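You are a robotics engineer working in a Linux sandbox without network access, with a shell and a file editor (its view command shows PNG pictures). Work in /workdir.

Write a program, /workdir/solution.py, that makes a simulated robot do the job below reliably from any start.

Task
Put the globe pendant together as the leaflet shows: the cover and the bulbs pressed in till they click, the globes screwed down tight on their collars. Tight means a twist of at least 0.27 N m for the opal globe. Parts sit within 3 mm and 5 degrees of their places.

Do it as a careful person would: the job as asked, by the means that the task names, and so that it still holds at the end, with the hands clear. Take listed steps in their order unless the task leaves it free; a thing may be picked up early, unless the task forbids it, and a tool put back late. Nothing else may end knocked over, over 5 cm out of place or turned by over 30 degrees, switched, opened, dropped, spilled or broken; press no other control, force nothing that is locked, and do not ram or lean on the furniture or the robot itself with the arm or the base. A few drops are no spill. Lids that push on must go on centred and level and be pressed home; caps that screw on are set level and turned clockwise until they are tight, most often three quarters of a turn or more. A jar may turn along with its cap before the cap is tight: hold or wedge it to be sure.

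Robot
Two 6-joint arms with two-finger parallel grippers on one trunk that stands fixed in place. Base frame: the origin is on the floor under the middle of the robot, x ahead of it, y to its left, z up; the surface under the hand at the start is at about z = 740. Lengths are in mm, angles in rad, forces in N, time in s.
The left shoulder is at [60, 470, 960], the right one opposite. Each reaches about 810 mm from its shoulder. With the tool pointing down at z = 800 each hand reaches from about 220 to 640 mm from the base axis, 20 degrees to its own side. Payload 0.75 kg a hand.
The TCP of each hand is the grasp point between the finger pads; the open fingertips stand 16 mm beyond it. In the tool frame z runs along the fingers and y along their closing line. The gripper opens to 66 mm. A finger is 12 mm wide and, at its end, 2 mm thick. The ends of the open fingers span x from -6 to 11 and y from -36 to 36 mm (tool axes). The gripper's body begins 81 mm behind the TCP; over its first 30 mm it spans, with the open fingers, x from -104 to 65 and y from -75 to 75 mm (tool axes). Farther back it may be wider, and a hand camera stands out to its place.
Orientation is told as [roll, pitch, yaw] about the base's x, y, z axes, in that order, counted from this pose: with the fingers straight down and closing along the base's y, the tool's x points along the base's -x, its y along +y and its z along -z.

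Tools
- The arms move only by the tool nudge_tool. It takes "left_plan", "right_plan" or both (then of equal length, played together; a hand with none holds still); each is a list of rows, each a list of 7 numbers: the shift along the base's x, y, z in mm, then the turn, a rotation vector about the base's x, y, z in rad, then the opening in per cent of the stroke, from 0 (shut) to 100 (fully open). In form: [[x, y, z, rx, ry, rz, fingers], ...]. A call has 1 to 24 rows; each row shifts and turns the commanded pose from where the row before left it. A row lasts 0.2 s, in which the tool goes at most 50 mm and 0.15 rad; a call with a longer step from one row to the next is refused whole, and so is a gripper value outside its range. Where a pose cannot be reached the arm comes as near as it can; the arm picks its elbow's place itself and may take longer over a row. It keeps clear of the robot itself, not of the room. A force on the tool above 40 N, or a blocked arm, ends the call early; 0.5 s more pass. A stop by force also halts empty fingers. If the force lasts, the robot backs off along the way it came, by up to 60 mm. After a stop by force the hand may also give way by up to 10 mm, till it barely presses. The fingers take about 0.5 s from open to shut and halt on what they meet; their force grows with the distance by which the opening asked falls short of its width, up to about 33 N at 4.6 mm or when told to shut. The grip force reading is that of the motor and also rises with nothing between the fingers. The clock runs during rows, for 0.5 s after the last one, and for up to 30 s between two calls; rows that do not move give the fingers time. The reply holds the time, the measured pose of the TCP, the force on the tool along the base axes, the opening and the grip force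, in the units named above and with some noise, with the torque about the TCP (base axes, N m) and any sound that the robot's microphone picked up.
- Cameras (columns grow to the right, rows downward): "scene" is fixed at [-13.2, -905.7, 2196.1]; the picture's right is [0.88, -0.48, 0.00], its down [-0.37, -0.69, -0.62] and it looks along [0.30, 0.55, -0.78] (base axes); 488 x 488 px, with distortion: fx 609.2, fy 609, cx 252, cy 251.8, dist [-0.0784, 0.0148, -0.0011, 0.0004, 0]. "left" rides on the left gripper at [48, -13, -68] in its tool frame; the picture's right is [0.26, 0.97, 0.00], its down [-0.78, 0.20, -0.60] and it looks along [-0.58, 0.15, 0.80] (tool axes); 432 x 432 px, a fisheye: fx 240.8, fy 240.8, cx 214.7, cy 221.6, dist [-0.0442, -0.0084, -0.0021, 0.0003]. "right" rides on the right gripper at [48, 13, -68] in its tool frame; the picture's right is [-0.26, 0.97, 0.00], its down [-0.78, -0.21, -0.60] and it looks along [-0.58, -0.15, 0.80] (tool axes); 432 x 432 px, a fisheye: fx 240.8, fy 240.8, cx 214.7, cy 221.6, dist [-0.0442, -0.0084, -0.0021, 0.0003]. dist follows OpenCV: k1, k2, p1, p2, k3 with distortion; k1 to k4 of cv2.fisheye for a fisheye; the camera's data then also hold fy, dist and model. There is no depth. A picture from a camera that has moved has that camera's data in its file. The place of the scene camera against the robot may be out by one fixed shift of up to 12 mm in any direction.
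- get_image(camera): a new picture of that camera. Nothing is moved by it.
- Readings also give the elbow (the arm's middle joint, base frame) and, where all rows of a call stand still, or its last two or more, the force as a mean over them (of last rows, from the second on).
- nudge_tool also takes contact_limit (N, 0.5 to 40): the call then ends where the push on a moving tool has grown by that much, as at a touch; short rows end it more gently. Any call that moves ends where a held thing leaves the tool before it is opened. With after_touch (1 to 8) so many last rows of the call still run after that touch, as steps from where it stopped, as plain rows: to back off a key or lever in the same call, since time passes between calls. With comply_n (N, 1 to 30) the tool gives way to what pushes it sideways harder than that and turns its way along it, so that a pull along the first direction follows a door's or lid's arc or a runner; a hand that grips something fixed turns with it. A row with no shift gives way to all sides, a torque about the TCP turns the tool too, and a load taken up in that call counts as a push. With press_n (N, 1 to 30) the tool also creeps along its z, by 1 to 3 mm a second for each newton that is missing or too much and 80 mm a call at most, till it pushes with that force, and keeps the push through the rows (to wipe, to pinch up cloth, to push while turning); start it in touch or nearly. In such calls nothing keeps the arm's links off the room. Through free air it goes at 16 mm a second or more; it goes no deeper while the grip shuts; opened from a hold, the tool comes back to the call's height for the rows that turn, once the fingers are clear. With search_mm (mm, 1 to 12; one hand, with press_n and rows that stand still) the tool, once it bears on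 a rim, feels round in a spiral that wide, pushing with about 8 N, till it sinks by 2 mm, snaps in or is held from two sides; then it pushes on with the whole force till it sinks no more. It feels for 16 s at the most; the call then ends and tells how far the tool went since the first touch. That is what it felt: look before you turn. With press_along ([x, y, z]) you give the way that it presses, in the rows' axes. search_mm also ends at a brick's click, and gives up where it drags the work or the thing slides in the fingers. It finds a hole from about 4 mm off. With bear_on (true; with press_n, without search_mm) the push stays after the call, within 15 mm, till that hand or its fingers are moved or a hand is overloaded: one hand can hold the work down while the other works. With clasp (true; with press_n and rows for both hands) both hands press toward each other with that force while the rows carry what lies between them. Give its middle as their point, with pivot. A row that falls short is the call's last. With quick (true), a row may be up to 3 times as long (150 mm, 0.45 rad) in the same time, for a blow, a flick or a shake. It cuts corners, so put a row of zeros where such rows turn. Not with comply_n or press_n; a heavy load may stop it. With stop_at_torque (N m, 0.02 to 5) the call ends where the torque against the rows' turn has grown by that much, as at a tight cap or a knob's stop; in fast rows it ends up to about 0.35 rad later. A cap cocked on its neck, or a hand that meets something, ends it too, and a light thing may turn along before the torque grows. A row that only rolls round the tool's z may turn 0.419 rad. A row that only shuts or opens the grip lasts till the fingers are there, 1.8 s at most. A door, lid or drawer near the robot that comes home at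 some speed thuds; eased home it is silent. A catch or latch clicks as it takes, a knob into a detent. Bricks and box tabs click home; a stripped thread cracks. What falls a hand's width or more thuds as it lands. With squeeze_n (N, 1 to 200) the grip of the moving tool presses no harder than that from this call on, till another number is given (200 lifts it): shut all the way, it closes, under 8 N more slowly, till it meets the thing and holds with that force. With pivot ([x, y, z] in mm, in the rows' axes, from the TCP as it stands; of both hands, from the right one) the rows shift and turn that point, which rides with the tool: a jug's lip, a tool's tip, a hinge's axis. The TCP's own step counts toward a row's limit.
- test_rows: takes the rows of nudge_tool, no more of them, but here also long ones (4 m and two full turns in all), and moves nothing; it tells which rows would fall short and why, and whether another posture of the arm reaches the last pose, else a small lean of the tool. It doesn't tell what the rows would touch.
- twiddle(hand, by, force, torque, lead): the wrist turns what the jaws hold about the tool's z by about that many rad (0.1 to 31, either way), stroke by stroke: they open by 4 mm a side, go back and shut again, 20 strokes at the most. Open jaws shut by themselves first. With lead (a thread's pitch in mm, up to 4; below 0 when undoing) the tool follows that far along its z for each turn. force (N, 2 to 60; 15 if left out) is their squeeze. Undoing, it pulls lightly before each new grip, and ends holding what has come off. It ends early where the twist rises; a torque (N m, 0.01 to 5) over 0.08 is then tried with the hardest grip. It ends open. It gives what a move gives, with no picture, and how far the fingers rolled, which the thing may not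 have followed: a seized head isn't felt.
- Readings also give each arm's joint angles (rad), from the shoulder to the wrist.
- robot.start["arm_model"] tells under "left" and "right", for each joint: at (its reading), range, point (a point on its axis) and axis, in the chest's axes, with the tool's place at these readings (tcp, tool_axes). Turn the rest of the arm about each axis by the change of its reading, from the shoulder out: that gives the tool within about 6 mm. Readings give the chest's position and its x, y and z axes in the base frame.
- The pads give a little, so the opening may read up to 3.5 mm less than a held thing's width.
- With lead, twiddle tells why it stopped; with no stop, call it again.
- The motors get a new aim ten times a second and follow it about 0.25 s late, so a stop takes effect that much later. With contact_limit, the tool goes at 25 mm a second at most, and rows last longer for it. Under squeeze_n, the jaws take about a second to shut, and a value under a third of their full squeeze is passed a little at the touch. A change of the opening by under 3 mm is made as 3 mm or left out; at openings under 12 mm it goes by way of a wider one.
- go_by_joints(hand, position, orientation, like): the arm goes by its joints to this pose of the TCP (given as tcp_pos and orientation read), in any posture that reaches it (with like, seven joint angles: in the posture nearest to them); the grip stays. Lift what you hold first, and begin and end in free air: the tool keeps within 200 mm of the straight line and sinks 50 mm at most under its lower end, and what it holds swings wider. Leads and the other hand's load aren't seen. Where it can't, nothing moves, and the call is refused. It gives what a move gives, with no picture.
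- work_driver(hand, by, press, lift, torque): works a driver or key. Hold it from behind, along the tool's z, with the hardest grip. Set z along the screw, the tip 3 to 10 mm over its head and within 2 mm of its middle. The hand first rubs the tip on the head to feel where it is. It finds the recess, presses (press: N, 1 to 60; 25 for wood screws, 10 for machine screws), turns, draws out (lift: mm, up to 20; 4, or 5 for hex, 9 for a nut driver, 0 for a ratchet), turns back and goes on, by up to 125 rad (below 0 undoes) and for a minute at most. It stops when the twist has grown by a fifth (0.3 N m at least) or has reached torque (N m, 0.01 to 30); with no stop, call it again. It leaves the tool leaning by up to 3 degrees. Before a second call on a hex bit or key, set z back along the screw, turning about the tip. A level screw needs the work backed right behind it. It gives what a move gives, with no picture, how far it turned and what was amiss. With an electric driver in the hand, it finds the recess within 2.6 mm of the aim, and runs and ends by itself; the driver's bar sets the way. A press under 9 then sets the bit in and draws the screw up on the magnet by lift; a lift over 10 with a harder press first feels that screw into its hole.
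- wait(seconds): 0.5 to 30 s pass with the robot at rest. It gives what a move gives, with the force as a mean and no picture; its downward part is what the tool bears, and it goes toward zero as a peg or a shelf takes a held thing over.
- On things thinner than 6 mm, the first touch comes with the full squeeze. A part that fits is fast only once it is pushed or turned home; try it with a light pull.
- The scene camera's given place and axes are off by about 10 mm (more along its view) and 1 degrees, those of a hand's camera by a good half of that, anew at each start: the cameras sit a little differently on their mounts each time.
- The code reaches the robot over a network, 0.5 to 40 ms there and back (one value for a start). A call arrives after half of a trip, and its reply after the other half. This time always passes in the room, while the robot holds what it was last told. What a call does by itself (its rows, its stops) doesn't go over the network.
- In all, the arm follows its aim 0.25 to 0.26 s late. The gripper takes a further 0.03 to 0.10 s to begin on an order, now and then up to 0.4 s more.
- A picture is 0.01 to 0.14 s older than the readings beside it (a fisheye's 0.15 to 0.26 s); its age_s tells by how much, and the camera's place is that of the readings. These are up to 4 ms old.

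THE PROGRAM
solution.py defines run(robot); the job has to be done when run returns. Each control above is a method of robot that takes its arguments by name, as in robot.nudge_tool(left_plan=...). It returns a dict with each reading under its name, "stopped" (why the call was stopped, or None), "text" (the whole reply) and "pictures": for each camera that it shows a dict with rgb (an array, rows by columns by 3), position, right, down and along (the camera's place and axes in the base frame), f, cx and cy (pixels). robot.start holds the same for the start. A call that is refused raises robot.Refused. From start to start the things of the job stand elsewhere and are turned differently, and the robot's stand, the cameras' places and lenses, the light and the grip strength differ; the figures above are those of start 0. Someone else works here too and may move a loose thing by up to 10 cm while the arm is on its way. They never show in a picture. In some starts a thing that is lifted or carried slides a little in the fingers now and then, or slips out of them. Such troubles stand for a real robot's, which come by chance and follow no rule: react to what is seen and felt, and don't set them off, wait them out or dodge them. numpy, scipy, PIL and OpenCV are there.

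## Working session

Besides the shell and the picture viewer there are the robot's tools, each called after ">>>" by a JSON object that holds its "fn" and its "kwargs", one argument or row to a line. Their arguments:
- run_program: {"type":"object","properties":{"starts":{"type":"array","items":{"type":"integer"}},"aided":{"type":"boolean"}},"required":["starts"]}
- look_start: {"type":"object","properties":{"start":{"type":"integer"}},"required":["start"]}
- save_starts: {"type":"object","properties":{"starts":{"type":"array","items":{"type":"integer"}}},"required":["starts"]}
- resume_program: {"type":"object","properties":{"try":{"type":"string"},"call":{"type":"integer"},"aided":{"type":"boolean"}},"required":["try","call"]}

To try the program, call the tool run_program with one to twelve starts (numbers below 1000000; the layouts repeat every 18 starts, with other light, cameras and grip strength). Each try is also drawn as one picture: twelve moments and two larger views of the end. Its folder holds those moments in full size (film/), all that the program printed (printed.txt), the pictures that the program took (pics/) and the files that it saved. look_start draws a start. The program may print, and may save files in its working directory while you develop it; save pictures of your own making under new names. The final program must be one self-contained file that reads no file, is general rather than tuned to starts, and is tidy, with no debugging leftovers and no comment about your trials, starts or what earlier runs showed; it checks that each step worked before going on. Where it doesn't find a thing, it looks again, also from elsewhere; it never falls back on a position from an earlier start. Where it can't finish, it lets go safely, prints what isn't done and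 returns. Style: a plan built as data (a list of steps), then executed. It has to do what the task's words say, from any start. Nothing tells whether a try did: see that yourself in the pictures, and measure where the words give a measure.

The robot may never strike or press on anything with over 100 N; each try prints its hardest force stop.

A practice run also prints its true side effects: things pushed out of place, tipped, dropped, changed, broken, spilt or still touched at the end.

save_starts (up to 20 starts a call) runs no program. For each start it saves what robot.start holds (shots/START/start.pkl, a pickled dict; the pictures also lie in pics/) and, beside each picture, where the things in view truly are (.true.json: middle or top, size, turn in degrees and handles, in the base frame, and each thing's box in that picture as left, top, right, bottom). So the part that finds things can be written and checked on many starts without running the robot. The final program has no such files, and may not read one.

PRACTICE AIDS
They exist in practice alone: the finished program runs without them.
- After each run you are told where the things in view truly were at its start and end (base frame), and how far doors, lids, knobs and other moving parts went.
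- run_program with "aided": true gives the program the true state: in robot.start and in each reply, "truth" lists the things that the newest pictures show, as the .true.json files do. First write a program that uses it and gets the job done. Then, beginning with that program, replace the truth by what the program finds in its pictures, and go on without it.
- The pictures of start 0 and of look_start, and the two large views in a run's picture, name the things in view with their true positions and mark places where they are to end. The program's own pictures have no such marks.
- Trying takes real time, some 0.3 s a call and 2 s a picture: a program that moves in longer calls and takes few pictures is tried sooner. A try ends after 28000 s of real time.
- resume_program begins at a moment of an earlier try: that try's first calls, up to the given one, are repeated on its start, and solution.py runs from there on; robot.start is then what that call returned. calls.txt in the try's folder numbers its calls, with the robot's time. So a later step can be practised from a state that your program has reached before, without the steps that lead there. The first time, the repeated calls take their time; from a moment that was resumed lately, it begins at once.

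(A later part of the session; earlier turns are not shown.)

```bash
cd /workdir && cat src/j_job.py
```

```text
# ----------------------------------------------------------------------------------------------------- the job

CLICKING = ("cover", "bulb")
THREAD_TURN, THREAD_DROP = 745 * DEG, 4.5
TIGHT = 0.27  # N m


class Twister:
    """A hand that screws a globe down, in strokes from a first heading of the tool to a last one."""

    def __init__(self, arm, centre, lean, first, last):
        self.arm, self.centre, self.lean, self.first, self.last = arm, centre, lean, first, last
        self.turned, self.twists = 0.0, [0.15]

    def heading_of(self, pose):
        middle = (self.first + self.last) / 2
        return middle + wrap(bearing(pose[:, 1]) - np.pi / 2 - middle)

    def pose(self, heading, rise=0.0):
        return pinned(self.centre + rise * UP, tool_axes(heading, self.lean), TWIST_POINT)

    def swing_to(self, heading):
        poses = [self.pose(on_the_way, SWING_RISE) for on_the_way in np.linspace(self.heading_of(self.arm.pose), heading)]
        self.arm.glide(shifted(self.arm.pose, self.arm.miss(poses[0])[2] * UP), speed=80)
        self.arm.glide(*poses, speed=170)

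    def find_globe(self):
        """Look where the globe is now, since the canopy may slide under a stroke."""
        views = [self.arm.look().altered(leniency=0.3)]
        fit = max((Fit(views, globe_outline, frame(self.centre), doubts(8, 1), reaches)
                   for reaches in ((8, 4, 2), (20, 10, 4, 2), (40, 20, 10, 4, 2))), key=lambda fit: fit.sure)
        note("   globe at", fit.place - self.centre, fit.support, fit.seen, true("globe", fit.place))  # dev
        if fit.support < 0.4:
            raise Setback("the globe is not under the fingers")
        self.centre[:2] = fit.place[:2]

    def excess(self, readings=1):
        """By how much the last twists all exceeded that of the free turning, which is the joints' own friction."""
        return min(self.twists[-readings:]) - min(np.median(self.twists), 0.2)

    def stroke(self):
        """Grip the globe, turn it and let go; tell whether it would not turn further."""
        arm, heading, stuck, earlier = self.arm, self.first, False, len(self.twists)
        self.swing_to(heading)
        self.find_globe()
        if arm.lower(self.pose(heading), TWIST_POINT, gate=16, across=1.5) > 4:
            raise Setback("the fingers did not get round the globe")
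        arm.grip(0)
        if arm.width < 52:
            raise Setback("the fingers did not take the globe")
        rise = -arm.miss(self.pose(heading), TWIST_POINT)[2]
        while not stuck and heading > self.last and arm.width > 53.5:
            step = min(heading - self.last, (4 + 10 * ramp(self.excess(), 0.35, 0.05)) * DEG)
            heading, self.turned = max(heading - step, self.last), self.turned + step
            rise -= step * THREAD_DROP / THREAD_TURN
            arm.glide(self.pose(heading, rise), force=-5 * UP, point=TWIST_POINT)
            self.twists.append(arm.moment[2])
            note("   turn %.0f" % (self.turned / DEG), arm.moment[2], arm.width, arm.force, true("globe", self.centre))  # dev
            stuck = self.excess() > 1.8 * TIGHT or (len(self.twists) >= earlier + 4 and self.excess(4) > 1.25 * TIGHT)
        arm.glide(arm.pose, speed=60)
        arm.grip(STROKE)
        return stuck

    def tighten(self):
        """Go on till the globe is tight. A stop that comes early or softly has to be met again in a new grip."""
        stops = 0
        for _ in range(int(4 * THREAD_TURN / (self.first - self.last)) + 4):
            stops = stops + 1 if self.stroke() else 0
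            if stops > (self.turned < 0.9 * THREAD_TURN or self.excess() < 1.8 * TIGHT):
                return
        raise Setback("the globe does not get tight")


class Job(Bench):
    def __init__(self, robot):
        super().__init__(robot)
        self.to_pull = 2 * self.arms
        self.in_doubt = {}  # seats that have to be looked at, and whether a part that is found there counts as fitted

    def first_parking(self, parts, **manner):
        return first_of(plan_parking(self.arms, self.world, part, **manner) for part in parts)

    def draw_canopy(self):
        """Draw one side of the canopy a little toward the robot, or first clear a part out of its way."""
        world, way = self.world, np.array([-28.0, 0, 0])
        swept = Solids([Thing("canopy", shifted(world.canopy.pose, 0.9 * (2 - len(self.to_pull) % 2) * way))])
        in_way = [part for part in world.loose if swept.gap(part.place) < max(WIDTHS[part.kind]) / 2 + 12]
        if move := self.first_parking(in_way):
            return self.carry(move)
        arm = self.to_pull[0] if self.to_pull and not in_way else None
        if not arm or not (visits := plan_pull(arm, world, way)):
            if arm and (move := self.first_parking(part for part in world.loose if swept.gap(part.place) < 70)):
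                return self.carry(move)
            raise Setback("a part is out of reach")
        self.to_pull.remove(arm)
        self.spot_canopy(self.look_from(arm, visits[0].way_out[1]))
        arm.grip(visits[0].opening)
        arm.way_out = visits[0].way_out
        arm.glide(arm.way_out[0], shifted(visits[0].pose, 3 * UP), speed=60)
        arm.lower(visits[0].pose, across=1.5)
        arm.grip(0)
        stem = apply(inverse(world.canopy.pose) @ arm.pose, TIP)
        for share in np.minimum(np.arange(1, 13) / 5, 1):
            arm.glide(shifted(visits[0].pose, share * way), speed=30, force=np.array([-7.0, 0, 0]) * share ** 0.3)
            arm.strain = arm.bend(arm.q, [-7.0, 0, 0], TIP) if share == 1 else arm.strain
            note("   pull", arm.miss(visits[1].pose)[:3], arm.force, arm.width, true("canopy", world.canopy.place))  # dev
            if arm.miss(visits[1].pose)[0] > -2:
                break
        arm.glide(arm.pose, speed=40)
        pivot = apply(world.canopy.pose, [-2.6 * stem[0], 0, 0])
        spin = bearing(apply(arm.pose, TIP) - pivot) - bearing(apply(world.canopy.pose, stem) - pivot)
        world.canopy.pose = pinned(apply(arm.pose, TIP), rot(2, spin) @ world.canopy.pose[:3, :3], stem)
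        self.release(arm, visits[1])
        self.withdraw(arm)
        self.spot_canopy(arm.look(), leeway=10)
        note("PULLED", world.canopy.place, bearing(world.canopy.pose[:, 0]) / DEG, true("canopy", world.canopy.place))  # dev

    def make_room(self):
        """Bring parts to the front that the hands could not reach past the canopy when their turn comes."""
        world, order = self.world, list(SEATS)
        for _ in range(24):
            stranded = [part for part in world.loose if not can_pick(self.arms, part, [
                world.canopy, *world.holders, *(Thing(kind, world.seat(kind, number))
                                                for kind in order[:order.index(part.kind) + 1]
                                                for number in range(len(SEATS[kind])))])]
            moves = [plan_parking(self.arms, world, part) for part in stranded]
            move = min(filter(None, moves), key=lambda move: move.pick.cost, default=None)
            note("stranded", [(p.kind, p.place, m and round(float(m.pick.cost), 1)) for p, m in zip(stranded, moves)])  # dev
            if self.to_pull and (len(self.to_pull) % 2 or not all(move and move.pick.cost < 9 for move in moves)):
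                self.draw_canopy()
            elif move:
                self.carry(move)
            else:
                return

    def next_move(self, kind, number):
        """The next move toward filling a seat, and whether it goes to the seat; else it goes to a free place."""
        world, seat = self.world, self.world.seat(kind, number)
        parts = [part for part in world.loose if part.kind == kind]
        parts = [part for part in parts if norm(part.place - seat[:3, 3]) < 25] or parts
        parts.sort(key=lambda part: -part.place[1] * seat[1, 3])
        if not parts:
            raised = [part for part in world.loose if part.kind == "globe" and part.place[2] > TABLE + 38]
            if self.surveys > 1 and (move := self.first_parking(raised)):
                return move, False
            raise Setback(f"no {kind} was found")
        on_seat = [part for part in world.loose if part.kind != kind and norm(part.place - seat[:3, 3]) < 45]
        if move := self.first_parking(on_seat):
            return move, False
        moves = filter(None, (plan_fitting(self.arms, world, part, seat) for part in parts))
        if not (move := min(moves, key=lambda move: max(move.cost, 5) - 2 * move.part.inspected, default=None)):
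            return first_of(self.detours(sorted(parts, key=lambda part: not part.inspected), seat)), False
        if move.put.cost > 3.5 or move.cost > 10:
            if handover := self.first_parking([part for part in parts if not part.parkings], seat=seat):
                return handover, False
        return move, True

    def detours(self, parts, seat):
        """Moves that may help one of the parts to the seat, the likeliest first; None for each that cannot be made."""
        arms, world, cleared = self.arms, self.world, self.world.without(self.world.loose)
        fresh = [part for part in parts if not part.parkings or tilt(part.pose) > 0.2]
        for part in parts:
            if part not in fresh and (move := plan_fitting(arms, cleared, part, seat)):
                yield plan_clearing(arms, world, move)
        yield self.first_parking(fresh, seat=seat)
        yield self.first_parking([part for part in parts if 0 < part.parkings < 4], seat=seat)
        yield self.first_parking(fresh)
        for part in parts:
            if move := plan_fitting(arms, cleared, part, seat) or plan_parking(arms, cleared, part, seat=seat):
                yield plan_clearing(arms, world, move)
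        yield self.first_parking([part for part in parts if tilt(part.pose) > 0.5], slant=LYING)
        for place in [*(part.place for part in parts), seat[:3, 3]]:
            for other in sorted(world.loose, key=lambda other: norm(other.place - place)):
                if 0 < norm(other.place - place) < 130 and other.parkings < 2:
                    yield plan_parking(arms, world.reserving([place], 100), other)

    def fetch(self, kind, number):
        """End with a part in a hand that can take it to the seat."""
        for _ in range(16):
            move, to_seat = self.next_move(kind, number)
            if not move:
                self.draw_canopy()
            elif to_seat and (move.part.inspected or kind in ("cover", "collar")):
                self.pick(move)
                return move
            else:
                self.carry(move)
        raise Setback(f"no {kind} could be brought to its place")

    def aim(self, arm, view, planned, number):
        """The pose of the tool that seats the held part, by one picture of both; it is near the planned one."""
        kind = arm.held.kind
        seat = self.spot_canopy(view, [self.spot_held(arm, view)]) @ frame(SEATS[kind][number])
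        axes = swing((planned @ arm.held.pose)[:3, 2], UP) @ planned[:3, :3]
        if kind in ("cover", "bulb"):
            axes = rot(2, wrap(bearing(seat[:, 0]) - bearing(axes @ arm.held.pose[:3, 0]), np.pi)) @ axes
        goal = pinned(seat[:3, 3], axes, arm.held.place)
        mark("aim", kind, number, seat, arm.pose, arm.held.pose)  # dev
        q = arm.joints(goal)
        if (arm.held.sure < 0.3 or apart(arm.pose_at(q), goal) > 1 or norm(turn_of(goal @ inverse(planned))) > 25 * DEG
                or Room(arm, self.world.things()).hand_gap(q, arm.width) < -1):
            raise Setback(f"the {kind} has shifted too far in the fingers")
        return goal

    def enter(self, arm, goal, point, search):
        """Let the held part down from just over its seat; tell whether it went in."""
        kind = arm.held.kind
        depth = {"cover": 10, "collar": 10, "bulb": 5.5, "globe": 6.3}[kind]
        if depth < arm.lower(goal, point, HOLDS[kind].rise + 2, 0.6 if kind == "bulb" else 0.9) < 22 and search:
            arm.feel_about(search)
            note("   SEARCH", arm.miss(goal, point)[:3], [l for l in REC.log[-1][2]["text"].split("\n") if "touch" in l or "sank" in l], true(kind, apply(goal, arm.held.place)))  # dev
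        return -arm.miss(goal, point)[2] < depth

    def press_home(self, arm, point):
        """Bear down ever harder till the part clicks, keeping the fingers straight over its foot."""
        q, force, aside = arm.q, 2, np.zeros(3)
        for _ in range(16):
            miss = arm.miss(arm.pose_at(q))[:3]
            force = max(force + 4 - 7 * ramp(norm(miss[:2]), 1, 3), 6)
            aside[:2] = np.clip(aside[:2] + 0.9 * miss[:2], -7, 7)
            if arm.has_clicked or force > 34 or norm(arm.force) > 31 or miss[2] > 6:
                break
            arm.bear(q, aside - force * UP, point)
            note("   push", int(force), arm.miss(arm.pose_at(q))[:3], aside[:2], arm.force, arm.heard, true(arm.held.kind, apply(arm.pose, arm.held.place)))  # dev

    def insert(self, arm, visit, number):
        """Bring the held part onto its seat, and press it home if it is one that clicks."""
        kind = arm.held.kind
        visit = visit._replace(way_out=shifted(np.array(visit.way_out), (visit.pose - visit.way_out[0])[:3, 3] * LEVEL))
        goal = self.aim(arm, self.look_from(arm, visit.way_out[1]), visit.pose, number)
        for search in (3, 3, 5) if kind in CLICKING else (0, 0, 4):
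            self.withdraw(arm)
            arm.way_out = moved_to(visit, goal).way_out
            arm.glide(between(*arm.way_out, 0.25 if kind == "collar" else 0.1), speed=80)
            goal = self.aim(arm, arm.look(), visit.pose, number)
            arm.way_out, foot = moved_to(visit, goal).way_out, apply(arm.held.pose, -FOOT[kind] * UP)
            arm.glide(arm.way_out[0], speed=60)
            entered = self.enter(arm, goal, foot, search)
            if entered and kind in CLICKING:
                self.press_home(arm, foot)
            arm.relax()
            if kind == "globe" and "pop" in arm.heard:
                raise Setback("the globe has pushed the bulb out")
            if arm.has_clicked if kind in CLICKING else entered:
                return
            arm.held.sure = 0.0
        raise Setback(f"the {kind} did not go in")

    def is_seated(self, view, kind, number, height):
        """Whether a picture shows a part on its seat, or at most so high over it; the world takes note of it."""
        world = self.world
        world.fitted.pop((kind, number), None)
        seat = self.spot_canopy(view, [Thing(kind, world.seat(kind, number))], 6) @ frame(SEATS[kind][number])
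        world.loose = [part for part in world.loose if part.kind != kind or norm(part.place - seat[:3, 3]) > 35]
        for doubt, reaches in (doubts(0.3, 4, 1, 2), (6, 3, 2)), (doubts(3, 4, 8, 8), (14, 8, 4, 2)):
            fit = max((fit_thing(Thing(kind, shifted(seat, rise * UP)), world.things(), [view.altered(leniency=0.4)],
                                 doubt, reaches, SEATED[kind]) for rise in (0, 4, 8, 12, 17)), key=lambda fit: fit.sure)
            off = fit.place - seat[:3, 3]
            note("CHECK", kind, number, off, "tilt", tilt(fit.pose) / DEG, fit.support, fit.seen, true(kind, seat[:3, 3]))  # dev
            if fit.support > 0.36 and norm(off[:2]) < 2.5 and -4 < off[2] < height + 3:
                if self.in_doubt[kind, number]:
                    world.fitted[kind, number] = np.clip(off[2], 0, height)
                    del self.in_doubt[kind, number]
                else:
                    world.loose.append(Thing(kind, seat, inspected=True))
                return True
        if fit.support > 0.5:
            world.loose.append(Thing(kind, fit.pose))
        return False

    def examine(self, kind, number, height):
        """Look at a seat from close by, with room left for whatever may be on it."""
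        seat, world = self.world.seat(kind, number), self.world
        world.loose += [Thing(kind, shifted(seat, rise * UP)) for rise in (0, 15)]
        arm, visit = plan_vantage(self.arms, world, seat[:3, 3], 75 if kind == "globe" else 55, 35 * DEG)
        if not arm:
            raise Setback(f"there is no room to look at the {kind}")
        self.look_from(arm, visit.way_out[1])
        return self.is_seated(self.look_closely(arm, visit), kind, number, height)

    def check_seat(self, arm, kind, number, height):
        if not self.is_seated(arm.look(), kind, number, height) and not self.examine(kind, number, height):
            raise Setback(f"the {kind} does not sit right")

    def fit(self, kind, number):
        """Fetch a part and set it on its seat, unless it is there already."""
        height = THREAD_DROP * (kind == "globe")
        if kind == "globe":
            self.fit("bulb", number)
        if (kind, number) in self.in_doubt:
            self.examine(kind, number, height)
        if (kind, number) in self.world.fitted:
            return
        move = self.fetch(kind, number)
        arm, arm.heard = move.arm, ""
        self.in_doubt.pop((kind, number), None)
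        try:
            self.insert(arm, move.put, number)
        except Setback:
            if not arm.spans(kind) and apart(arm.pose, move.put.pose) < 90:
                self.in_doubt[kind, number] = kind not in CLICKING
            if not arm.has_clicked:
                raise
        finally:
            if kind == "globe" and "pop" in arm.heard:
                self.in_doubt["bulb", number] = False
        self.world.fitted[kind, number], self.in_doubt[kind, number] = height, True
        self.release(arm, move.put)
        self.check_seat(arm, kind, number, height)

    def screw(self, number):
        self.fit("globe", number)
        if not (plan := plan_strokes(self.arms, self.world, number)):
            raise Setback("there is no room to turn the globe")
        arm, lean, first, last, visit = plan
        note("STROKES", arm.hand, lean / DEG, (first - last) / DEG)  # dev
        centre = apply(self.spot_canopy(self.look_from(arm, visit.way_out[1])), SEATS["globe"][number])
        hand = Twister(arm, centre + THREAD_DROP / 2 * UP, lean, first, last)
        arm.grip(STROKE)
        arm.way_out = moved_to(visit, hand.pose(hand.heading_of(visit.pose))).way_out
        arm.glide(shifted(arm.way_out[0], 10 * UP), speed=80)
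        self.in_doubt["globe", number] = True
        try:
            hand.tighten()
        finally:
            arm.grip(STROKE)
            hand.swing_to(hand.heading_of(visit.pose))
        self.withdraw(arm)
        self.check_seat(arm, "globe", number, 0)

    def stand_clear(self):
        self.free_hands()
        self.rest()

    def attempt(self, step):
        """Do a step, looking at the table anew after each setback; tell whether it was done."""
        for count in range(7):
            try:
                if count and step.action is not Job.stand_clear:
                    self.free_hands()
                    self.survey()
                note("STEP", step.words)  # dev
                step.action(self, *step.arguments)
                return True
            except Setback as setback:
                note("SETBACK", setback)  # dev
                print(f"While trying to {step.words}: {setback}.")
        return False


Step = namedtuple("Step", "words action arguments", defaults=[()])
STAND_CLEAR = Step("take the hands clear", Job.stand_clear)
PLAN = [
    Step("find the parts", Job.survey),
    Step("press the cover on", Job.fit, ("cover", 0)),
    Step("bring the other parts within reach", Job.make_room),
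    *(Step(f"set collar {n + 1} on", Job.fit, ("collar", n)) for n in range(4)),
    *(Step(f"press bulb {n + 1} in", Job.fit, ("bulb", n)) for n in range(4)),
    *(step for n in range(4) for step in (Step(f"set globe {n + 1} on", Job.fit, ("globe", n)),
                                          Step(f"screw globe {n + 1} tight", Job.screw, (n,)))),
    STAND_CLEAR,
]


def run(robot):
    job = Job(robot)
    for index, step in enumerate(PLAN):
        if not job.attempt(step):
            job.attempt(STAND_CLEAR)
            print("Not done: " + "; ".join(step.words for step in PLAN[index:-1] or PLAN[-1:]) + ".")
            return
    print("The pendant is put together.")
```

```bash
cd /workdir && cat src/i_bench.py
```

```text
# ------------------------------------------------------------------------------------- looking about and carrying

# Where a hand hovers to survey its half of the table: x, y outward, heading and lean in degrees. It rests at the last.
SURVEY = [(270, 500, -80, -10), (310, 60, 0, -10), (420, 110, -30, 20), (350, 230, -20, -20), (560, 230, -70, 5),
          (595, 380, -80, -10), (610, 480, -20, 0), (560, 470, -110, -20), (400, 480, 10, -15), (300, 420, 50, -10)]
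ELSEWHERE = np.array([(0, 0, 0, 0), (-15, 15, 25, 10), (10, -10, -25, 15), (0, 0, 10, 25)])


def survey_pose(arm, x, y, heading, lean):
    return frame([x, arm.side * y, TABLE + 225], tool_axes(arm.side * heading * DEG, lean * DEG))


class Bench:
    """Both arms at the table. One works at a time, while the other rests at its own side."""

    def __init__(self, robot):
        self.arms = [Arm(robot, hand) for hand in HANDS]
        self.busy, self.world, self.views, self.surveys = list(self.arms), World(), [], 0

    def withdraw(self, arm):
        passed = []
        for stop in np.repeat(arm.way_out, 2, 0):
            if stop[2, 3] > arm.pose[2, 3] + 4:
                passed.append(arm.pose)
                arm.glide(stop, speed=110)
                if arm.held and arm.force[2] < -3 * FRICTION:
                    kind, arm.held = arm.held.kind, None
                    arm.glide(*passed[::-1], speed=50)
                    raise Setback(f"the {kind} does not come off")
        arm.way_out = []

    def travel(self, arm, pose):
        self.withdraw(arm)
        arm.follow(Room(arm, self.world.things()).route(arm.joints(pose), arm.width, arm.held))

    def rest(self, but=None):
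        for arm in [arm for arm in self.busy if arm is not but]:
            self.travel(arm, survey_pose(arm, *SURVEY[-1]))
            self.busy.remove(arm)

    def look_from(self, arm, pose):
        self.rest(but=arm)
        self.busy = [arm]
        self.travel(arm, pose)
        return arm.look()

    def open_wide(self, arm):
        self.withdraw(arm)
        if arm.opening < STROKE:
            arm.grip(STROKE)

    def look_closely(self, arm, visit):
        self.open_wide(arm)
        arm.way_out = visit.way_out
        arm.glide(visit.way_out[0], visit.pose)
        return arm.look()

    def survey(self):
        """Look over the whole table, each time from somewhat different places."""
        stops = SURVEY + ELSEWHERE[self.surveys % len(ELSEWHERE)]
        self.surveys += 1
        self.rest()
        for arm in self.arms:
            self.open_wide(arm)
        self.views = [self.look_from(arm, survey_pose(arm, *stop)) for arm in self.arms for stop in stops]
        if not self.world.canopy:
            calibrate(self.arms, self.views)
        self.world.read(self.views)
        mark("world", [a.errors.copy() for a in self.arms], [(t.kind, t.pose, t.sure) for t in self.world.things()], self.world.bare, list(self.world.fitted))  # dev
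        note("SURVEY", *[f"\n    {t.kind} {t.place} t{tilt(t.pose) / DEG:.0f} s{t.sure:.2f}" for t in self.world.things()[:3] + self.world.loose])  # dev

    def spot_again(self, part, view):
        """Correct a loose part's place by a new picture."""
        views = [view.altered(leniency=1.0 if part.kind == "bulb" else 0.2)]
        fit = max((fit_thing(part, self.world.things(), views, doubts(4, 1, 1, 3), reaches)
                   for reaches in ((7, 4, 2), (20, 10, 5, 3, 2))), key=lambda fit: fit.sure)
        note("spot", part.kind, fit.place - part.place, fit.sure, fit.seen, fit.support)  # dev
        gone = fit.support < 0.45 or norm(fit.place - part.place) > 9
        if gone and fit.seen > 0.2 or self.world.has_changed(view, part.place):
            raise Setback(f"things round a {part.kind} have moved")
        if not gone:
            part.pose = frame(fit.place, fit.pose[:3, :3] if part.kind == "cover" else part.pose[:3, :3])

    def spot_canopy(self, view, also=(), leeway=3.0):
        """The canopy's pose as this picture has it."""
        canopy, things = self.world.canopy, [*self.world.holders, *self.world.loose, *also]
        fit = max((self.world.fit_canopy([view], canopy.pose, doubts(leeway, 2, 0.7, leeway / 2), reaches, things)
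                   for reaches in ((8, 4, 2, 2), (16, 10, 5, 3, 2), (32, 20, 12, 6, 3, 2))), key=lambda fit: fit.sure)
        note("canopy", fit.place - canopy.place, turn_of(fit.pose @ inverse(canopy.pose)) / DEG, fit.sure, fit.seen)  # dev
        mark("canopy", canopy.pose, fit.pose, [(t.kind, t.pose) for t in things], dict(self.world.fitted))  # dev
        if fit.sure < 0.3:
            raise Setback("the canopy is no longer where it was")
        canopy.pose = frame([*fit.place[:2], TABLE], rot(2, bearing(fit.pose[:, 0])))
        return fit.pose

    def spot_held(self, arm, view):
        """Find how the part sits in the fingers, where it may have slid or turned."""
        held, outline = arm.held, DETAILS[arm.held.kind]
        if not arm.spans(held.kind):
            raise Setback(f"the {held.kind} has slipped")
        views = [view.altered(pose=arm.mount(), clear=view.lens, leniency=2.0)]
        doubt = np.r_[1.5, 0.5, 1.5, (1.5 + 3 * np.abs(held.axis) * (held.kind == "bulb")) * DEG]
        firm = Fit(views, outline, held.pose, doubt * (0.12 if held.sure else 0.6), (5, 3, 2))
        guesses = [held.pose]
        if firm.support < 0.6:
            guesses += [varied(frame(TIP), [x, 0, z, 0, angle, 0]) @ frame(-TIP) @ held.pose
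                        for x, z, angle in product((-8, -4, 0, 4), (-4, 0, 4, 8), np.arange(-3, 4) * 0.2)]
        slid = max((Fit(views, outline, guess, doubt * [2, 1, 2, 1, 3, 1], (10, 5, 3, 2)) for guess in guesses),
                   key=lambda fit: fit.hits * fit.support)
        shift, twist = norm(change(firm.pose, slid.pose).reshape(2, 3))
        clearer = slid.hits - shift - 0.7 * twist / DEG > 1.15 * firm.hits
        fit = slid if clearer and slid.support > max(firm.support + 0.1, 0.5) else firm
        note("held", fit.place - held.place, turn_of(fit.pose @ inverse(held.pose)) / DEG, fit.support, firm.hits, slid.hits, "w", arm.width, "SLID" * (fit is slid))  # dev
        mark("held", held.kind, held.pose, fit.pose)  # dev
        arm.held = Thing(held.kind, fit.pose, fit.support)
        return Thing(held.kind, arm.pose @ arm.held.pose)

    def inspect(self, part):
        """Look at a bulb or globe from low down, from as many sides as it takes to tell how it is turned."""
        distance = {"bulb": 45, "globe": 75}[part.kind]
        far = [view for view in self.views if part.kind == "globe" and view.sees(part.place)]
        far, views = sorted(far, key=lambda view: norm(view.eye - part.place))[:4], []
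        while len(views) < 4:
            arm, visit = plan_vantage(self.arms, self.world, part.place, distance, 45 * DEG, [v.eye for v in views])
            if not arm:
                break
            self.spot_again(part, self.look_from(arm, visit.way_out[1]))
            views.append(self.look_closely(arm, visit))
            self.spot_again(part, views[-1])
            pose, clearness = study(part, self.world.things(), views + far)
            part.pose = self.world.at_rest(part, pose)
            note("inspect", part.kind, part.place, "t%.0f y%.0f" % (tilt(pose) / DEG, bearing(pose[:, 0]) / DEG), clearness, true(part.kind, part.place))  # dev
            plain = part.kind == "globe" and clearness > 6 and tilt(pose) < 10 * DEG
            if plain or len(views) > 1 and clearness > (3 if part.kind == "globe" else 1):
                break
        part.inspected = True

    def pick(self, move):
        arm, part = move.arm, move.part
        held, visit = inverse(move.pick.pose) @ part.pose, move.pick
        note("PICK", arm.hand, part.kind, part.place, "cost", move.cost, "lean %.0f->%.0f" % (lean_of(visit.pose) / DEG, lean_of(move.put.pose) / DEG), "open", visit.opening)  # dev
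        self.spot_again(part, self.look_from(arm, visit.way_out[1]))
        arm.grip(visit.opening)
        arm.way_out = moved_to(visit, part.pose @ inverse(held)).way_out
        arm.glide(arm.way_out[0], speed=110)
        self.spot_again(part, arm.look())
        visit = moved_to(visit, part.pose @ inverse(held))
        if arm.lower(visit.pose, gate=PICK_RISE + 7, across=1.5, way=way_up(visit.pose)) > 3.5:
            raise Setback(f"the fingers did not get round the {part.kind}")
        arm.grip(0)
        note("gripped", arm.width, arm.miss(visit.pose)[:3], true(part.kind, part.place))  # dev
        if not arm.spans(part.kind):
            arm.grip(visit.opening)
            raise Setback(f"the fingers did not take the {part.kind}")
        self.world.loose.remove(part)
        arm.held = Thing(part.kind, inverse(arm.pose) @ part.pose, 0.0)
        arm.held.pose[1, 3] = 0
        self.withdraw(arm)
        self.spot_held(arm, arm.look())

    def release(self, arm, visit):
        """Let go, at first only so far that the part can settle between the fingers."""
        arm.relax()
        arm.held, arm.way_out = None, moved_to(visit, arm.pose).way_out
        arm.grip(arm.width + 4.5)
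        arm.grip(visit.opening)
        arm.glide(arm.way_out[0], speed=110)

    def put_down(self, move):
        arm, visit = move.arm, move.put
        view = self.look_from(arm, visit.way_out[1])
        part = self.spot_held(arm, view)
        if self.world.has_changed(view, move.goal[:3, 3], [part]):
            self.world.usable = self.world.reserving([move.goal[:3, 3]], 75).usable
            raise Setback("the free place is no longer free")
        axes = swing((visit.pose @ arm.held.pose)[:3, 2], move.goal[:3, 2]) @ visit.pose[:3, :3]
        goal = pinned(move.goal[:3, 3], axes, arm.held.place)
        arm.way_out = moved_to(visit, goal).way_out
        arm.glide(arm.way_out[0], shifted(goal, 7 * UP), speed=80)
        arm.lower(shifted(goal, -2.5 * UP), arm.held.place, across=9)
        part.pose, part.parkings = arm.pose @ arm.held.pose, move.part.parkings + 1
        part.pose[2, 3], part.inspected = move.goal[2, 3], max(tilt(move.goal), tilt(move.part.pose)) < 0.1
        self.release(arm, visit)
        self.world.loose.append(part)
        self.withdraw(arm)
        self.spot_again(part, arm.look())
        note("PARKED", part.kind, part.place, true(part.kind, part.place))  # dev

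    def carry(self, move):
        """Carry a part to a free place; one that has not been inspected is inspected instead."""
        if move.part.kind in ("bulb", "globe") and not move.part.inspected:
            self.inspect(move.part)
        else:
            self.pick(move)
            self.put_down(move)

    def free_hands(self):
        """After a setback: set down what a hand still holds, or else let go and draw back."""
        for arm in self.arms:
            if arm.held and arm.width > min(WIDTHS[arm.held.kind]) / 2:
                self.withdraw(arm)
                part = Thing(arm.held.kind, arm.pose @ arm.held.pose)
                moves = (plan_parking([arm], self.world, part, slant) for slant in (0, LYING, 0.5, 1.0, 2.0, 2.6))
                if not (move := first_of(moves)):
                    raise Setback(f"there is no place to set the {part.kind} down")
                self.put_down(move)
            elif arm.opening == 0:
                arm.held = None
                arm.grip(arm.width + 12)
            self.withdraw(arm)
```

```bash
cd /workdir && cat src/a_geo.py src/b_things.py
```

```text
"""Puts the globe pendant together: the cover, then four collars, four bulbs and four globes.

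The hand cameras first survey the table and calibrate both arms. Each step of PLAN then fetches a part, by way of
a free place on the table if it has to be stood up or passed to the other hand, fits it and checks the result.
Lengths are in mm and angles in rad; a pose is a 4 x 4 matrix.
"""
from collections import namedtuple
from copy import copy
from dataclasses import dataclass
from functools import cache
from itertools import product

import cv2
import numpy as np
from scipy.optimize import least_squares
from scipy.spatial.transform import Rotation

HANDS = ("left", "right")
SIDE = {"left": 1.0, "right": -1.0}
UP, LEVEL = np.array([0.0, 0.0, 1.0]), np.array([1.0, 1.0, 0.0])
DEG = np.pi / 180


class Setback(Exception):
    """Something did not work; the table is looked at anew before the step is tried again."""


def first_of(candidates):
    return next(filter(None, candidates), None)


# ---------------------------------------------------------------------------------------------------- geometry

def norm(v):
    return np.linalg.norm(v, axis=-1)


def unit(v):
    return np.asarray(v, float) / np.maximum(norm(v), 1e-12)[..., None]


def wrap(angle, period=2 * np.pi):
    return (angle + period / 2) % period - period / 2


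def ramp(x, low, high):
    return np.clip((x - low) / (high - low), 0, 1)


def bearing(v):
    return np.arctan2(v[1], v[0])


def turn(vector):
    return cv2.Rodrigues(np.array(vector, float))[0]


def turn_of(matrix):
    return Rotation.from_matrix(matrix[:3, :3]).as_rotvec()


def rot(axis, angle):
    """Turns about the x (0), y (1) or z (2) axis, for one angle or an array of them."""
    m = np.zeros(np.shape(angle) + (3, 3))
    i, j = (axis + 1) % 3, (axis + 2) % 3
    m[..., axis, axis] = 1
    m[..., i, i] = m[..., j, j] = np.cos(angle)
    m[..., j, i], m[..., i, j] = np.sin(angle), -np.sin(angle)
    return m


def frame(position=(0, 0, 0), axes=np.eye(3)):
    pose = np.zeros(np.broadcast_shapes(np.shape(position)[:-1], np.shape(axes)[:-2]) + (4, 4))
    pose[..., :3, :3], pose[..., :3, 3], pose[..., 3, 3] = axes, position, 1
    return pose


def inverse(pose):
    return np.linalg.inv(pose)


def apply(pose, points):
    points = np.asarray(points, float)
    moved = np.atleast_2d(points) @ np.swapaxes(pose[..., :3, :3], -1, -2) + pose[..., None, :3, 3]
    return moved if points.ndim > 1 else moved[..., 0, :]


def shifted(pose, by):
    return frame(pose[..., :3, 3] + by, pose[..., :3, :3])


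def change(a, b):
    """The shift, and the turn about its own origin, that take one pose into another."""
    return np.r_[(b - a)[:3, 3], turn_of(b @ inverse(a))]


def varied(pose, by):
    return frame(pose[:3, 3] + by[:3], turn(by[3:6]) @ pose[:3, :3])


def pinned(place, axes, point):
    """The pose with these axes whose own point lies at the place."""
    return frame(place - axes @ np.asarray(point, float), axes)


def between(a, b, share):
    return varied(a, share * change(a, b))


def apart(a, b):
    """The way between two poses in mm, counting a turn as the shift that takes as long."""
    return max(norm((b - a)[:3, 3]), 310 * norm(turn_of(b @ inverse(a))))


def tilt(pose):
    return np.arccos(np.clip(pose[2, 2], -1, 1))


def swing(start, end):
    """The least turn that takes one direction into another."""
    return turn(unit(np.cross(start, end)) * np.arccos(np.clip(start @ end, -1, 1)))


def square_to(axis):
    """Two unit vectors that make a right-handed set with the axis."""
    u = unit(np.cross(axis, [1.0, 0, 0] if abs(axis[0]) < 0.9 else [0, 1.0, 0]))
    return u, np.cross(axis, u)


def axes_along(axis):
    return np.column_stack([*square_to(axis), axis])


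def tool_axes(heading, lean=0.0):
    """Fingers down and closing level, leaning out toward the heading, with the camera behind them."""
    return rot(2, heading) @ rot(1, np.pi - lean)


class Chain:
    """The six joints of one arm: waist, shoulder, elbow, forearm roll, wrist bend, wrist roll."""
    UPPER, KINK, FORE, HAND = 305.85, 0.19595, 300.0, 199.74
    TOOL = np.array([[0.0, 0, 1], [0, 1, 0], [-1, 0, 0]])
    LOW = np.array([-2.4, -1.7, 0.3, -2.3, 0.2, -2.85])
    HIGH = np.array([2.4, 1.217, 3.0, 2.3, 1.95, 2.85])

    def __init__(self, shoulder):
        self.shoulder = np.array(shoulder, float)

    def links(self, q):
        """Elbow, wrist, the joints' axes and the tool's pose."""
        q = np.moveaxis(q, -1, 0)
        waist = rot(2, q[0])
        elbow = self.shoulder + self.UPPER * (waist @ rot(1, q[1] + self.KINK))[..., 2]
        fore = waist @ rot(1, q[1] + q[2] - np.pi / 2) @ rot(0, q[3])
        wrist = elbow + self.FORE * fore[..., 0]
        hand = fore @ rot(1, q[4]) @ rot(0, q[5])
        axes = np.stack([waist[..., 2], waist[..., 1], waist[..., 1], fore[..., 0], fore[..., 1], hand[..., 0]], -2)
        return elbow, wrist, axes, frame(wrist + self.HAND * hand[..., 0], hand @ self.TOOL)

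    def pose(self, q):
        return self.links(q)[3]

    def joints(self, pose):
        """The elbow-up joint angles for poses of the tool; beyond its reach the arm is stretched toward them."""
        d = pose[..., :3, 3] - self.HAND * pose[..., :3, 2] - self.shoulder
        a, b = self.UPPER, self.FORE
        span = np.clip(norm(d), 100, a + b - 0.3)
        slope = np.arctan2(norm(d[..., :2]), d[..., 2])
        upper = slope - np.arccos((a * a + span * span - b * b) / (2 * a * span))
        fore = slope + np.arccos((b * b + span * span - a * a) / (2 * b * span))
        waist = np.arctan2(d[..., 1], d[..., 0])
        m = rot(1, np.pi / 2 - fore) @ rot(2, -waist) @ pose[..., :3, :3] @ self.TOOL.T
        return np.stack([waist, upper - self.KINK, fore - upper + self.KINK, np.arctan2(m[..., 1, 0], -m[..., 2, 0]),
                         np.arccos(np.clip(m[..., 0, 0], -1, 1)), np.arctan2(m[..., 0, 1], m[..., 0, 2])], -1)

    def within(self, q):
        return np.all((q > self.LOW) & (q < self.HIGH), -1)
# ------------------------------------------------------------------------------------------- shapes of things

TABLE = 740.0
SOCKETS = np.array([[-150.0, 0, 92], [150, 0, 92], [-60, 0, 127], [60, 0, 127]])
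CHIPS = (2.6, 7.6, 12.6)


def block(length, width, low, high):
    return [0, 0, (low + high) / 2, length / 2, width / 2, (high - low) / 2, 0, 0]


def drum(radius, low, high, x=0, y=0):
    return [x, y, (low + high) / 2, 0, 0, (high - low) / 2, radius, 0]


def ball(radius):
    return [0, 0, 0, 0, 0, 0, 0, radius]


SOLIDS = {
    "canopy": [block(380, 100, 0, 16), block(38, 28, 16, 30)]
    + [solid for x, _, z in SOCKETS
       for solid in (drum(4.5, 16, z - 39, x), drum(14.5, z - 39, z - 17, x), drum(10.3, z - 17, z, x))],
    "robot": [block(356, 1120, 0, 818)] + [[0, y, 0, 164, 142, 862, 0, 0] for y in (-470, 470)],
    "globe holder": [block(170, 170, 0, 14)] + [drum(7, 14, 24, x, y) for x, y in product((-45, 45), repeat=2)],
    "bulb holder": [block(180, 50, 0, 20)],
    "cover": [block(46, 36, -10, 10)],
    "collar": [drum(21, -4.5, 4.5)],
    "bulb": [block(11, 4, -21, -13), drum(7.5, -13, 21)],
    "globe": [ball(30), drum(15, -34, -24)],
}
FOOT = {"cover": 10.0, "collar": 4.5, "bulb": 21.0, "globe": 34.0}
WIDTHS = {"cover": (46, 36, 20), "collar": (42,), "bulb": (15,), "globe": (60,)}


@dataclass(eq=False)
class Thing:
    kind: str
    pose: np.ndarray
    sure: float = 1.0
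    inspected: bool = False
    parkings: int = 0

    @property
    def place(self):
        return self.pose[:3, 3]

    @property
    def axis(self):
        return self.pose[:3, 2]


class Solids:
    """The room that some things take up."""

    def __init__(self, things):
        self.sizes = np.array([solid[3:] for t in things for solid in SOLIDS[t.kind]], np.float32).reshape(-1, 5)
        self.frames = np.array([inverse(t.pose @ frame(solid[:3])) for t in things for solid in SOLIDS[t.kind]],
                               np.float32).reshape(-1, 4, 4)

    def gaps(self, points, chosen=slice(None)):
        sizes, frames = self.sizes[chosen].T[..., None], self.frames[chosen]
        x, y, z = np.abs(np.swapaxes(frames[:, :3, :3] @ np.float32(points.T) + frames[:, :3, 3:], 0, 1)) - sizes[:3]
        side = np.hypot(np.maximum(x, 0), np.maximum(y, 0)) + np.minimum(np.maximum(x, y), 0) - sizes[3]
        return np.hypot(np.maximum(side, 0), np.maximum(z, 0)) + np.minimum(np.maximum(side, z), 0) - sizes[4]

    def gap(self, points, most=70.0):
        """How far each point is from the nearest solid; below zero inside one."""
        flat = np.reshape(points, (-1, 3))
        middle = (flat.min(0) + flat.max(0)) / 2
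        near = self.gaps(middle[None])[:, 0] < norm(flat - middle).max() + most
        return self.gaps(flat, near).min(0, initial=most).reshape(np.shape(points)[:-1])

    def hides(self, points, eye, margin=-0.25):
        way, gone, hidden = unit(eye - points), np.full(len(points), 2.0), np.zeros(len(points), bool)
        for _ in range(12):
            gap = self.gap(points + way * np.minimum(gone, norm(eye - points))[:, None], 25)
            hidden |= gap < margin
            gone += np.maximum(gap, 0) + 2.5
        return hidden


# An outline is a list of (curve, material) pairs: seen from the eye, the material lies on the curve's left.

def arc(centre, u, v, radius, first=0.0, last=2 * np.pi, count=12):
    angles = first + (last - first) * (np.arange(count)[:, None] + 0.5) / count
    return centre + radius * (np.cos(angles) * u + np.sin(angles) * v)


def line(a, b, count=8):
    return np.linspace(a, b, count + 2)[1:-1]


def facing(eye):
    """Level unit vectors: the one toward the eye and the one that it sees pointing right."""
    u = unit(eye * LEVEL)
    return u, np.cross(UP, u)


def flanks(eye, radius, low, high, material, count=6, centre=np.zeros(3)):
    u, v = facing(eye - centre)
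    near = min(radius / norm((eye - centre)[:2]), 1)
    right, left = (centre + radius * (near * u + side * np.sqrt(1 - near * near) * v) for side in (1, -1))
    return [(line(right + low * UP, right + high * UP, count), material),
            (line(left + high * UP, left + low * UP, count), material)]


def oblong(centre, length, width, material, counts=(10, 8)):
    corners = centre + np.array([[-1, -1, 0], [1, -1, 0], [1, 1, 0], [-1, 1, 0]]) * [length / 2, width / 2, 0]
    return [(line(corners[k], corners[(k + 1) % 4], counts[k % 2]), material) for k in range(4)]


def box_outline(eye, solid, top, side, ridge=None, count=10):
    """A box's rim and, from low down, the ridges where its top meets its sides; each has its own material."""
    centre, half, curves = np.array(solid[:3]), np.array(solid[3:6]), []
    faces = [(normal, normal @ unit(eye - centre - normal * half)) for normal in (*np.eye(3), *-np.eye(3))]
    for (front, front_shown), (back, back_shown) in product(faces, faces):
        middle, along = centre + (front + back) * half, np.cross(front, back) * half
        if front @ back == 0 and front_shown > 0 >= back_shown:
            curves.append((line(middle - along, middle + along, count), top if middle[2] > centre[2] else side))
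        elif ridge and front[2] > 0 == back[2] and front_shown > 0 and back_shown > 0.5:
            curves.append((line(middle - along, middle + along, count), ridge))
    return curves


def drum_outline(eye, radius, low, high, material, counts):
    """The two flanks, the bottom and the top."""
    top = (1.7, 4.58) if eye[2] > high else (1.44, -1.44)
    bottom = (-1.44, 1.44) if eye[2] > low else (4.58, 1.7)
    return flanks(eye, radius, low, high, material, counts[0]) + [
        (arc(z * UP, *facing(eye), radius, *span, counts[1]), material) for z, span in ((low, bottom), (high, top))]


def rim(eye, centre, radii, count):
    """The edge of a ball, which may be flattened, from its right over its top."""
    eye = (eye - centre) / radii
    toward, right, sine = unit(eye), facing(eye)[1], min(1 / norm(eye), 0.99)
    return centre + radii * arc(sine * toward, right, np.cross(toward, right), np.sqrt(1 - sine ** 2), count=count)


def canopy_outline(eye):
    curves = oblong(16 * UP, 378.5, 98.5, "shine", (40, 12))
    curves += box_outline(eye, block(37.6, 27.6, 16, 29.8), "white", "sooty")
    for top in SOCKETS:
        u, v = facing(eye - top)
        curves += flanks(eye, 10.2, -14, -1, "white", 8, top) + flanks(eye, 14, -39, -17, "brass", 10, top)
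        curves += oblong(top, 13, 5.8, "dark", (8, 3)) + flanks(eye, 4, 22 - top[2], 50 - top[2], "warm", 5, top)
        curves += [(arc(top, u, v, 9.3, 2.2, 4.2, 8), "white"), (arc(top - 17 * UP, u, v, 10.2, -1, 1, 8), "white")]
    return curves


def cover_outline(eye):
    return box_outline(eye, SOLIDS["cover"][0], "sooty" if unit(eye)[2] > 0.42 else "white", "dark", "shine")


def collar_outline(eye):
    u, v = facing(eye)
    return [(arc(4.5 * UP, u, v, 21, count=48), "shine"), (arc(4.5 * UP, u, -v, 11.1, count=28), "shine")]


def bulb_outline(eye):
    return drum_outline(eye, 7.5, -13, 17, "pale", (14, 10))[:3] + [(rim(eye, 17 * UP, (7.5, 7.5, 4), 24)[:12], "pale")]


def globe_outline(eye):
    return [(rim(eye, 0, 30, 60), "white")]


def band_outline(eye):
    """A collar's outer side, which stands out even where its top looks like the canopy behind it."""
    u, v = facing(eye)
    return [(arc(4.5 * UP, u, v, 21, -1.3, 1.3, 24), "shine"), (arc(-4.5 * UP, u, v, 21, -1.2, 1.2, 24), "sooty"),
            (arc(4.5 * UP, u, v, 21, 1.3, 5, 16), "shine")]


def chips_outline(eye):
    """A bulb with the edge of its white band, those of its chips that face the eye, and what shows of its base."""
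    curves = bulb_outline(eye) + [(arc(-1.3 * UP, *facing(eye), 7.5, -1.1, 1.1, 10), "warm")]
    for out, z in product(rot(2, np.arange(4) * np.pi / 2)[:, 0], CHIPS):
        if out @ unit(eye - 7.7 * out) > 0.35:
            chip = frame(7.7 * out + z * UP, np.column_stack([np.cross(UP, out), UP, out]))
            curves += [(apply(chip, curve), material) for curve, material in oblong(0, 3.8, 3.5, "warm", (2, 2))[1::2]]
    for curve, material in box_outline(eye, SOLIDS["bulb"][0], "plain", "plain", count=6):
        rays = eye - curve
        shown = (norm((curve + rays * (-13 - curve[:, 2:]) / rays[:, 2:])[:, :2]) > 8.5) | (eye[2] < -13)
        if (shown := shown & (curve[:, 2] < -13.5)).sum() > 1:
            curves.append((curve[shown], material))
    return curves


def beside_globe(points, eye):
    """Which points a globe at the origin does not hide."""
    rays = unit(eye - points)
    return norm(points - rays * np.minimum(np.sum(points * rays, 1), 0)[:, None]) > 30.5


def neck_outline(eye):
    """A globe with as much of its neck as shows."""
    neck = [curve[beside_globe(curve, eye)] for curve, _ in drum_outline(eye, 15, -34.6, -26.3, "", (6, 24))[:3]]
    return globe_outline(eye) + [(curve, "warm") for curve in neck if len(curve) > 1]


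OUTLINES = {
    "canopy": canopy_outline,
    "globe holder": lambda eye: oblong(14 * UP, 170, 170, "shine", (20, 20)),
    "bulb holder": lambda eye: oblong(20 * UP, 180, 50, "shine", (20, 8)),
    "cover": cover_outline,
    "collar": collar_outline,
    "bulb": bulb_outline,
    "globe": globe_outline,
}
DETAILS = OUTLINES | {"bulb": chips_outline, "globe": neck_outline}
MOUNTED = OUTLINES | {"collar": band_outline}
SEATED = DETAILS | {"collar": band_outline}

# Sections through a finger in the tool's axes: z, least and most x, inner and outer y from the pad.
FINGER = np.array([[-78, -24, 20, 9, 28], [-53, -27, 23, 6.5, 29], [-42, -23, 25.5, 6, 29], [-32, -19, 21, 5, 25],
                   [-23, -16, 18, 3.5, 19], [15.7, -2, 9.5, 0, 2]])


def finger_section(z, width, side, count=2):
    low, high, inner, outer = (np.interp(z, FINGER[:, 0], column) for column in FINGER.T[1:])
    return [[x, side * (width / 2 + y), z] for x in np.linspace(low, high, count) for y in (inner, outer)]


def fingers_outline(eye, width):
    curves = []
    for side in (1, -1):
        edges = [([8.1, 1.5, 15.7], [15.9, 18.6, -23.1], 16)]
        if side * eye[1] < width / 2 - 10:
            edges += [([-25.5, 6.7, -52.4], [-1.5, -0.07, 14.8], 24), ([-1.5, -0.07, 14.8], [9.1, 0.1, 15.2], 4)]
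        curves += [(((line(*edge) + [0, width / 2, 0]) * [1, side, 1])[::-side], "dark") for edge in edges]
    return curves


@cache
def hand_balls(width):
    """Balls (x, y, z, radius) that stand for the fingers, the rail, the camera, the motor's housing and the wrist."""
    fingers = [[*point, 0] for z in (15.7, 10, 4, -3, -12, -23, -32, -42, -53, -66) for side in (1, -1)
               for point in finger_section(z, width, side, 3 if z > -20 else 4)]
    rail = [[x, y, -91, 13] for x in (-24, -1, 22) for y in np.linspace(-65, 65, 8)]
    camera = [[53, y, -76, 15] for y in (-13, 13)]
    housing = [[x, y, z, 17] for x in (-105, -80, -55) for y in (-10, 10) for z in (-110, -122)]
    return np.array(fingers + rail + camera + housing + [[0, 0, z, 38] for z in (-125, -160, -200)])


@cache
def part_balls(kind):
    """Balls that stand for a carried part."""
    return np.array({
        "cover": [[x, y, z, 5] for x, y, z in product((-19, -6, 6, 19), (-14, 0, 14), (-5, 5))],
        "collar": [[*point, 4.5] for radius in (6, 16.5) for point in arc(0, *square_to(UP), radius)],
        "bulb": [[0, 0, z, 7.5] for z in (-13.5, -4.5, 4.5, 13.5)],
        "globe": [[0, 0, 0, 30], *([*point, 5] for point in arc(-29 * UP, *square_to(UP), 11, count=8))]}[kind], float)
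```

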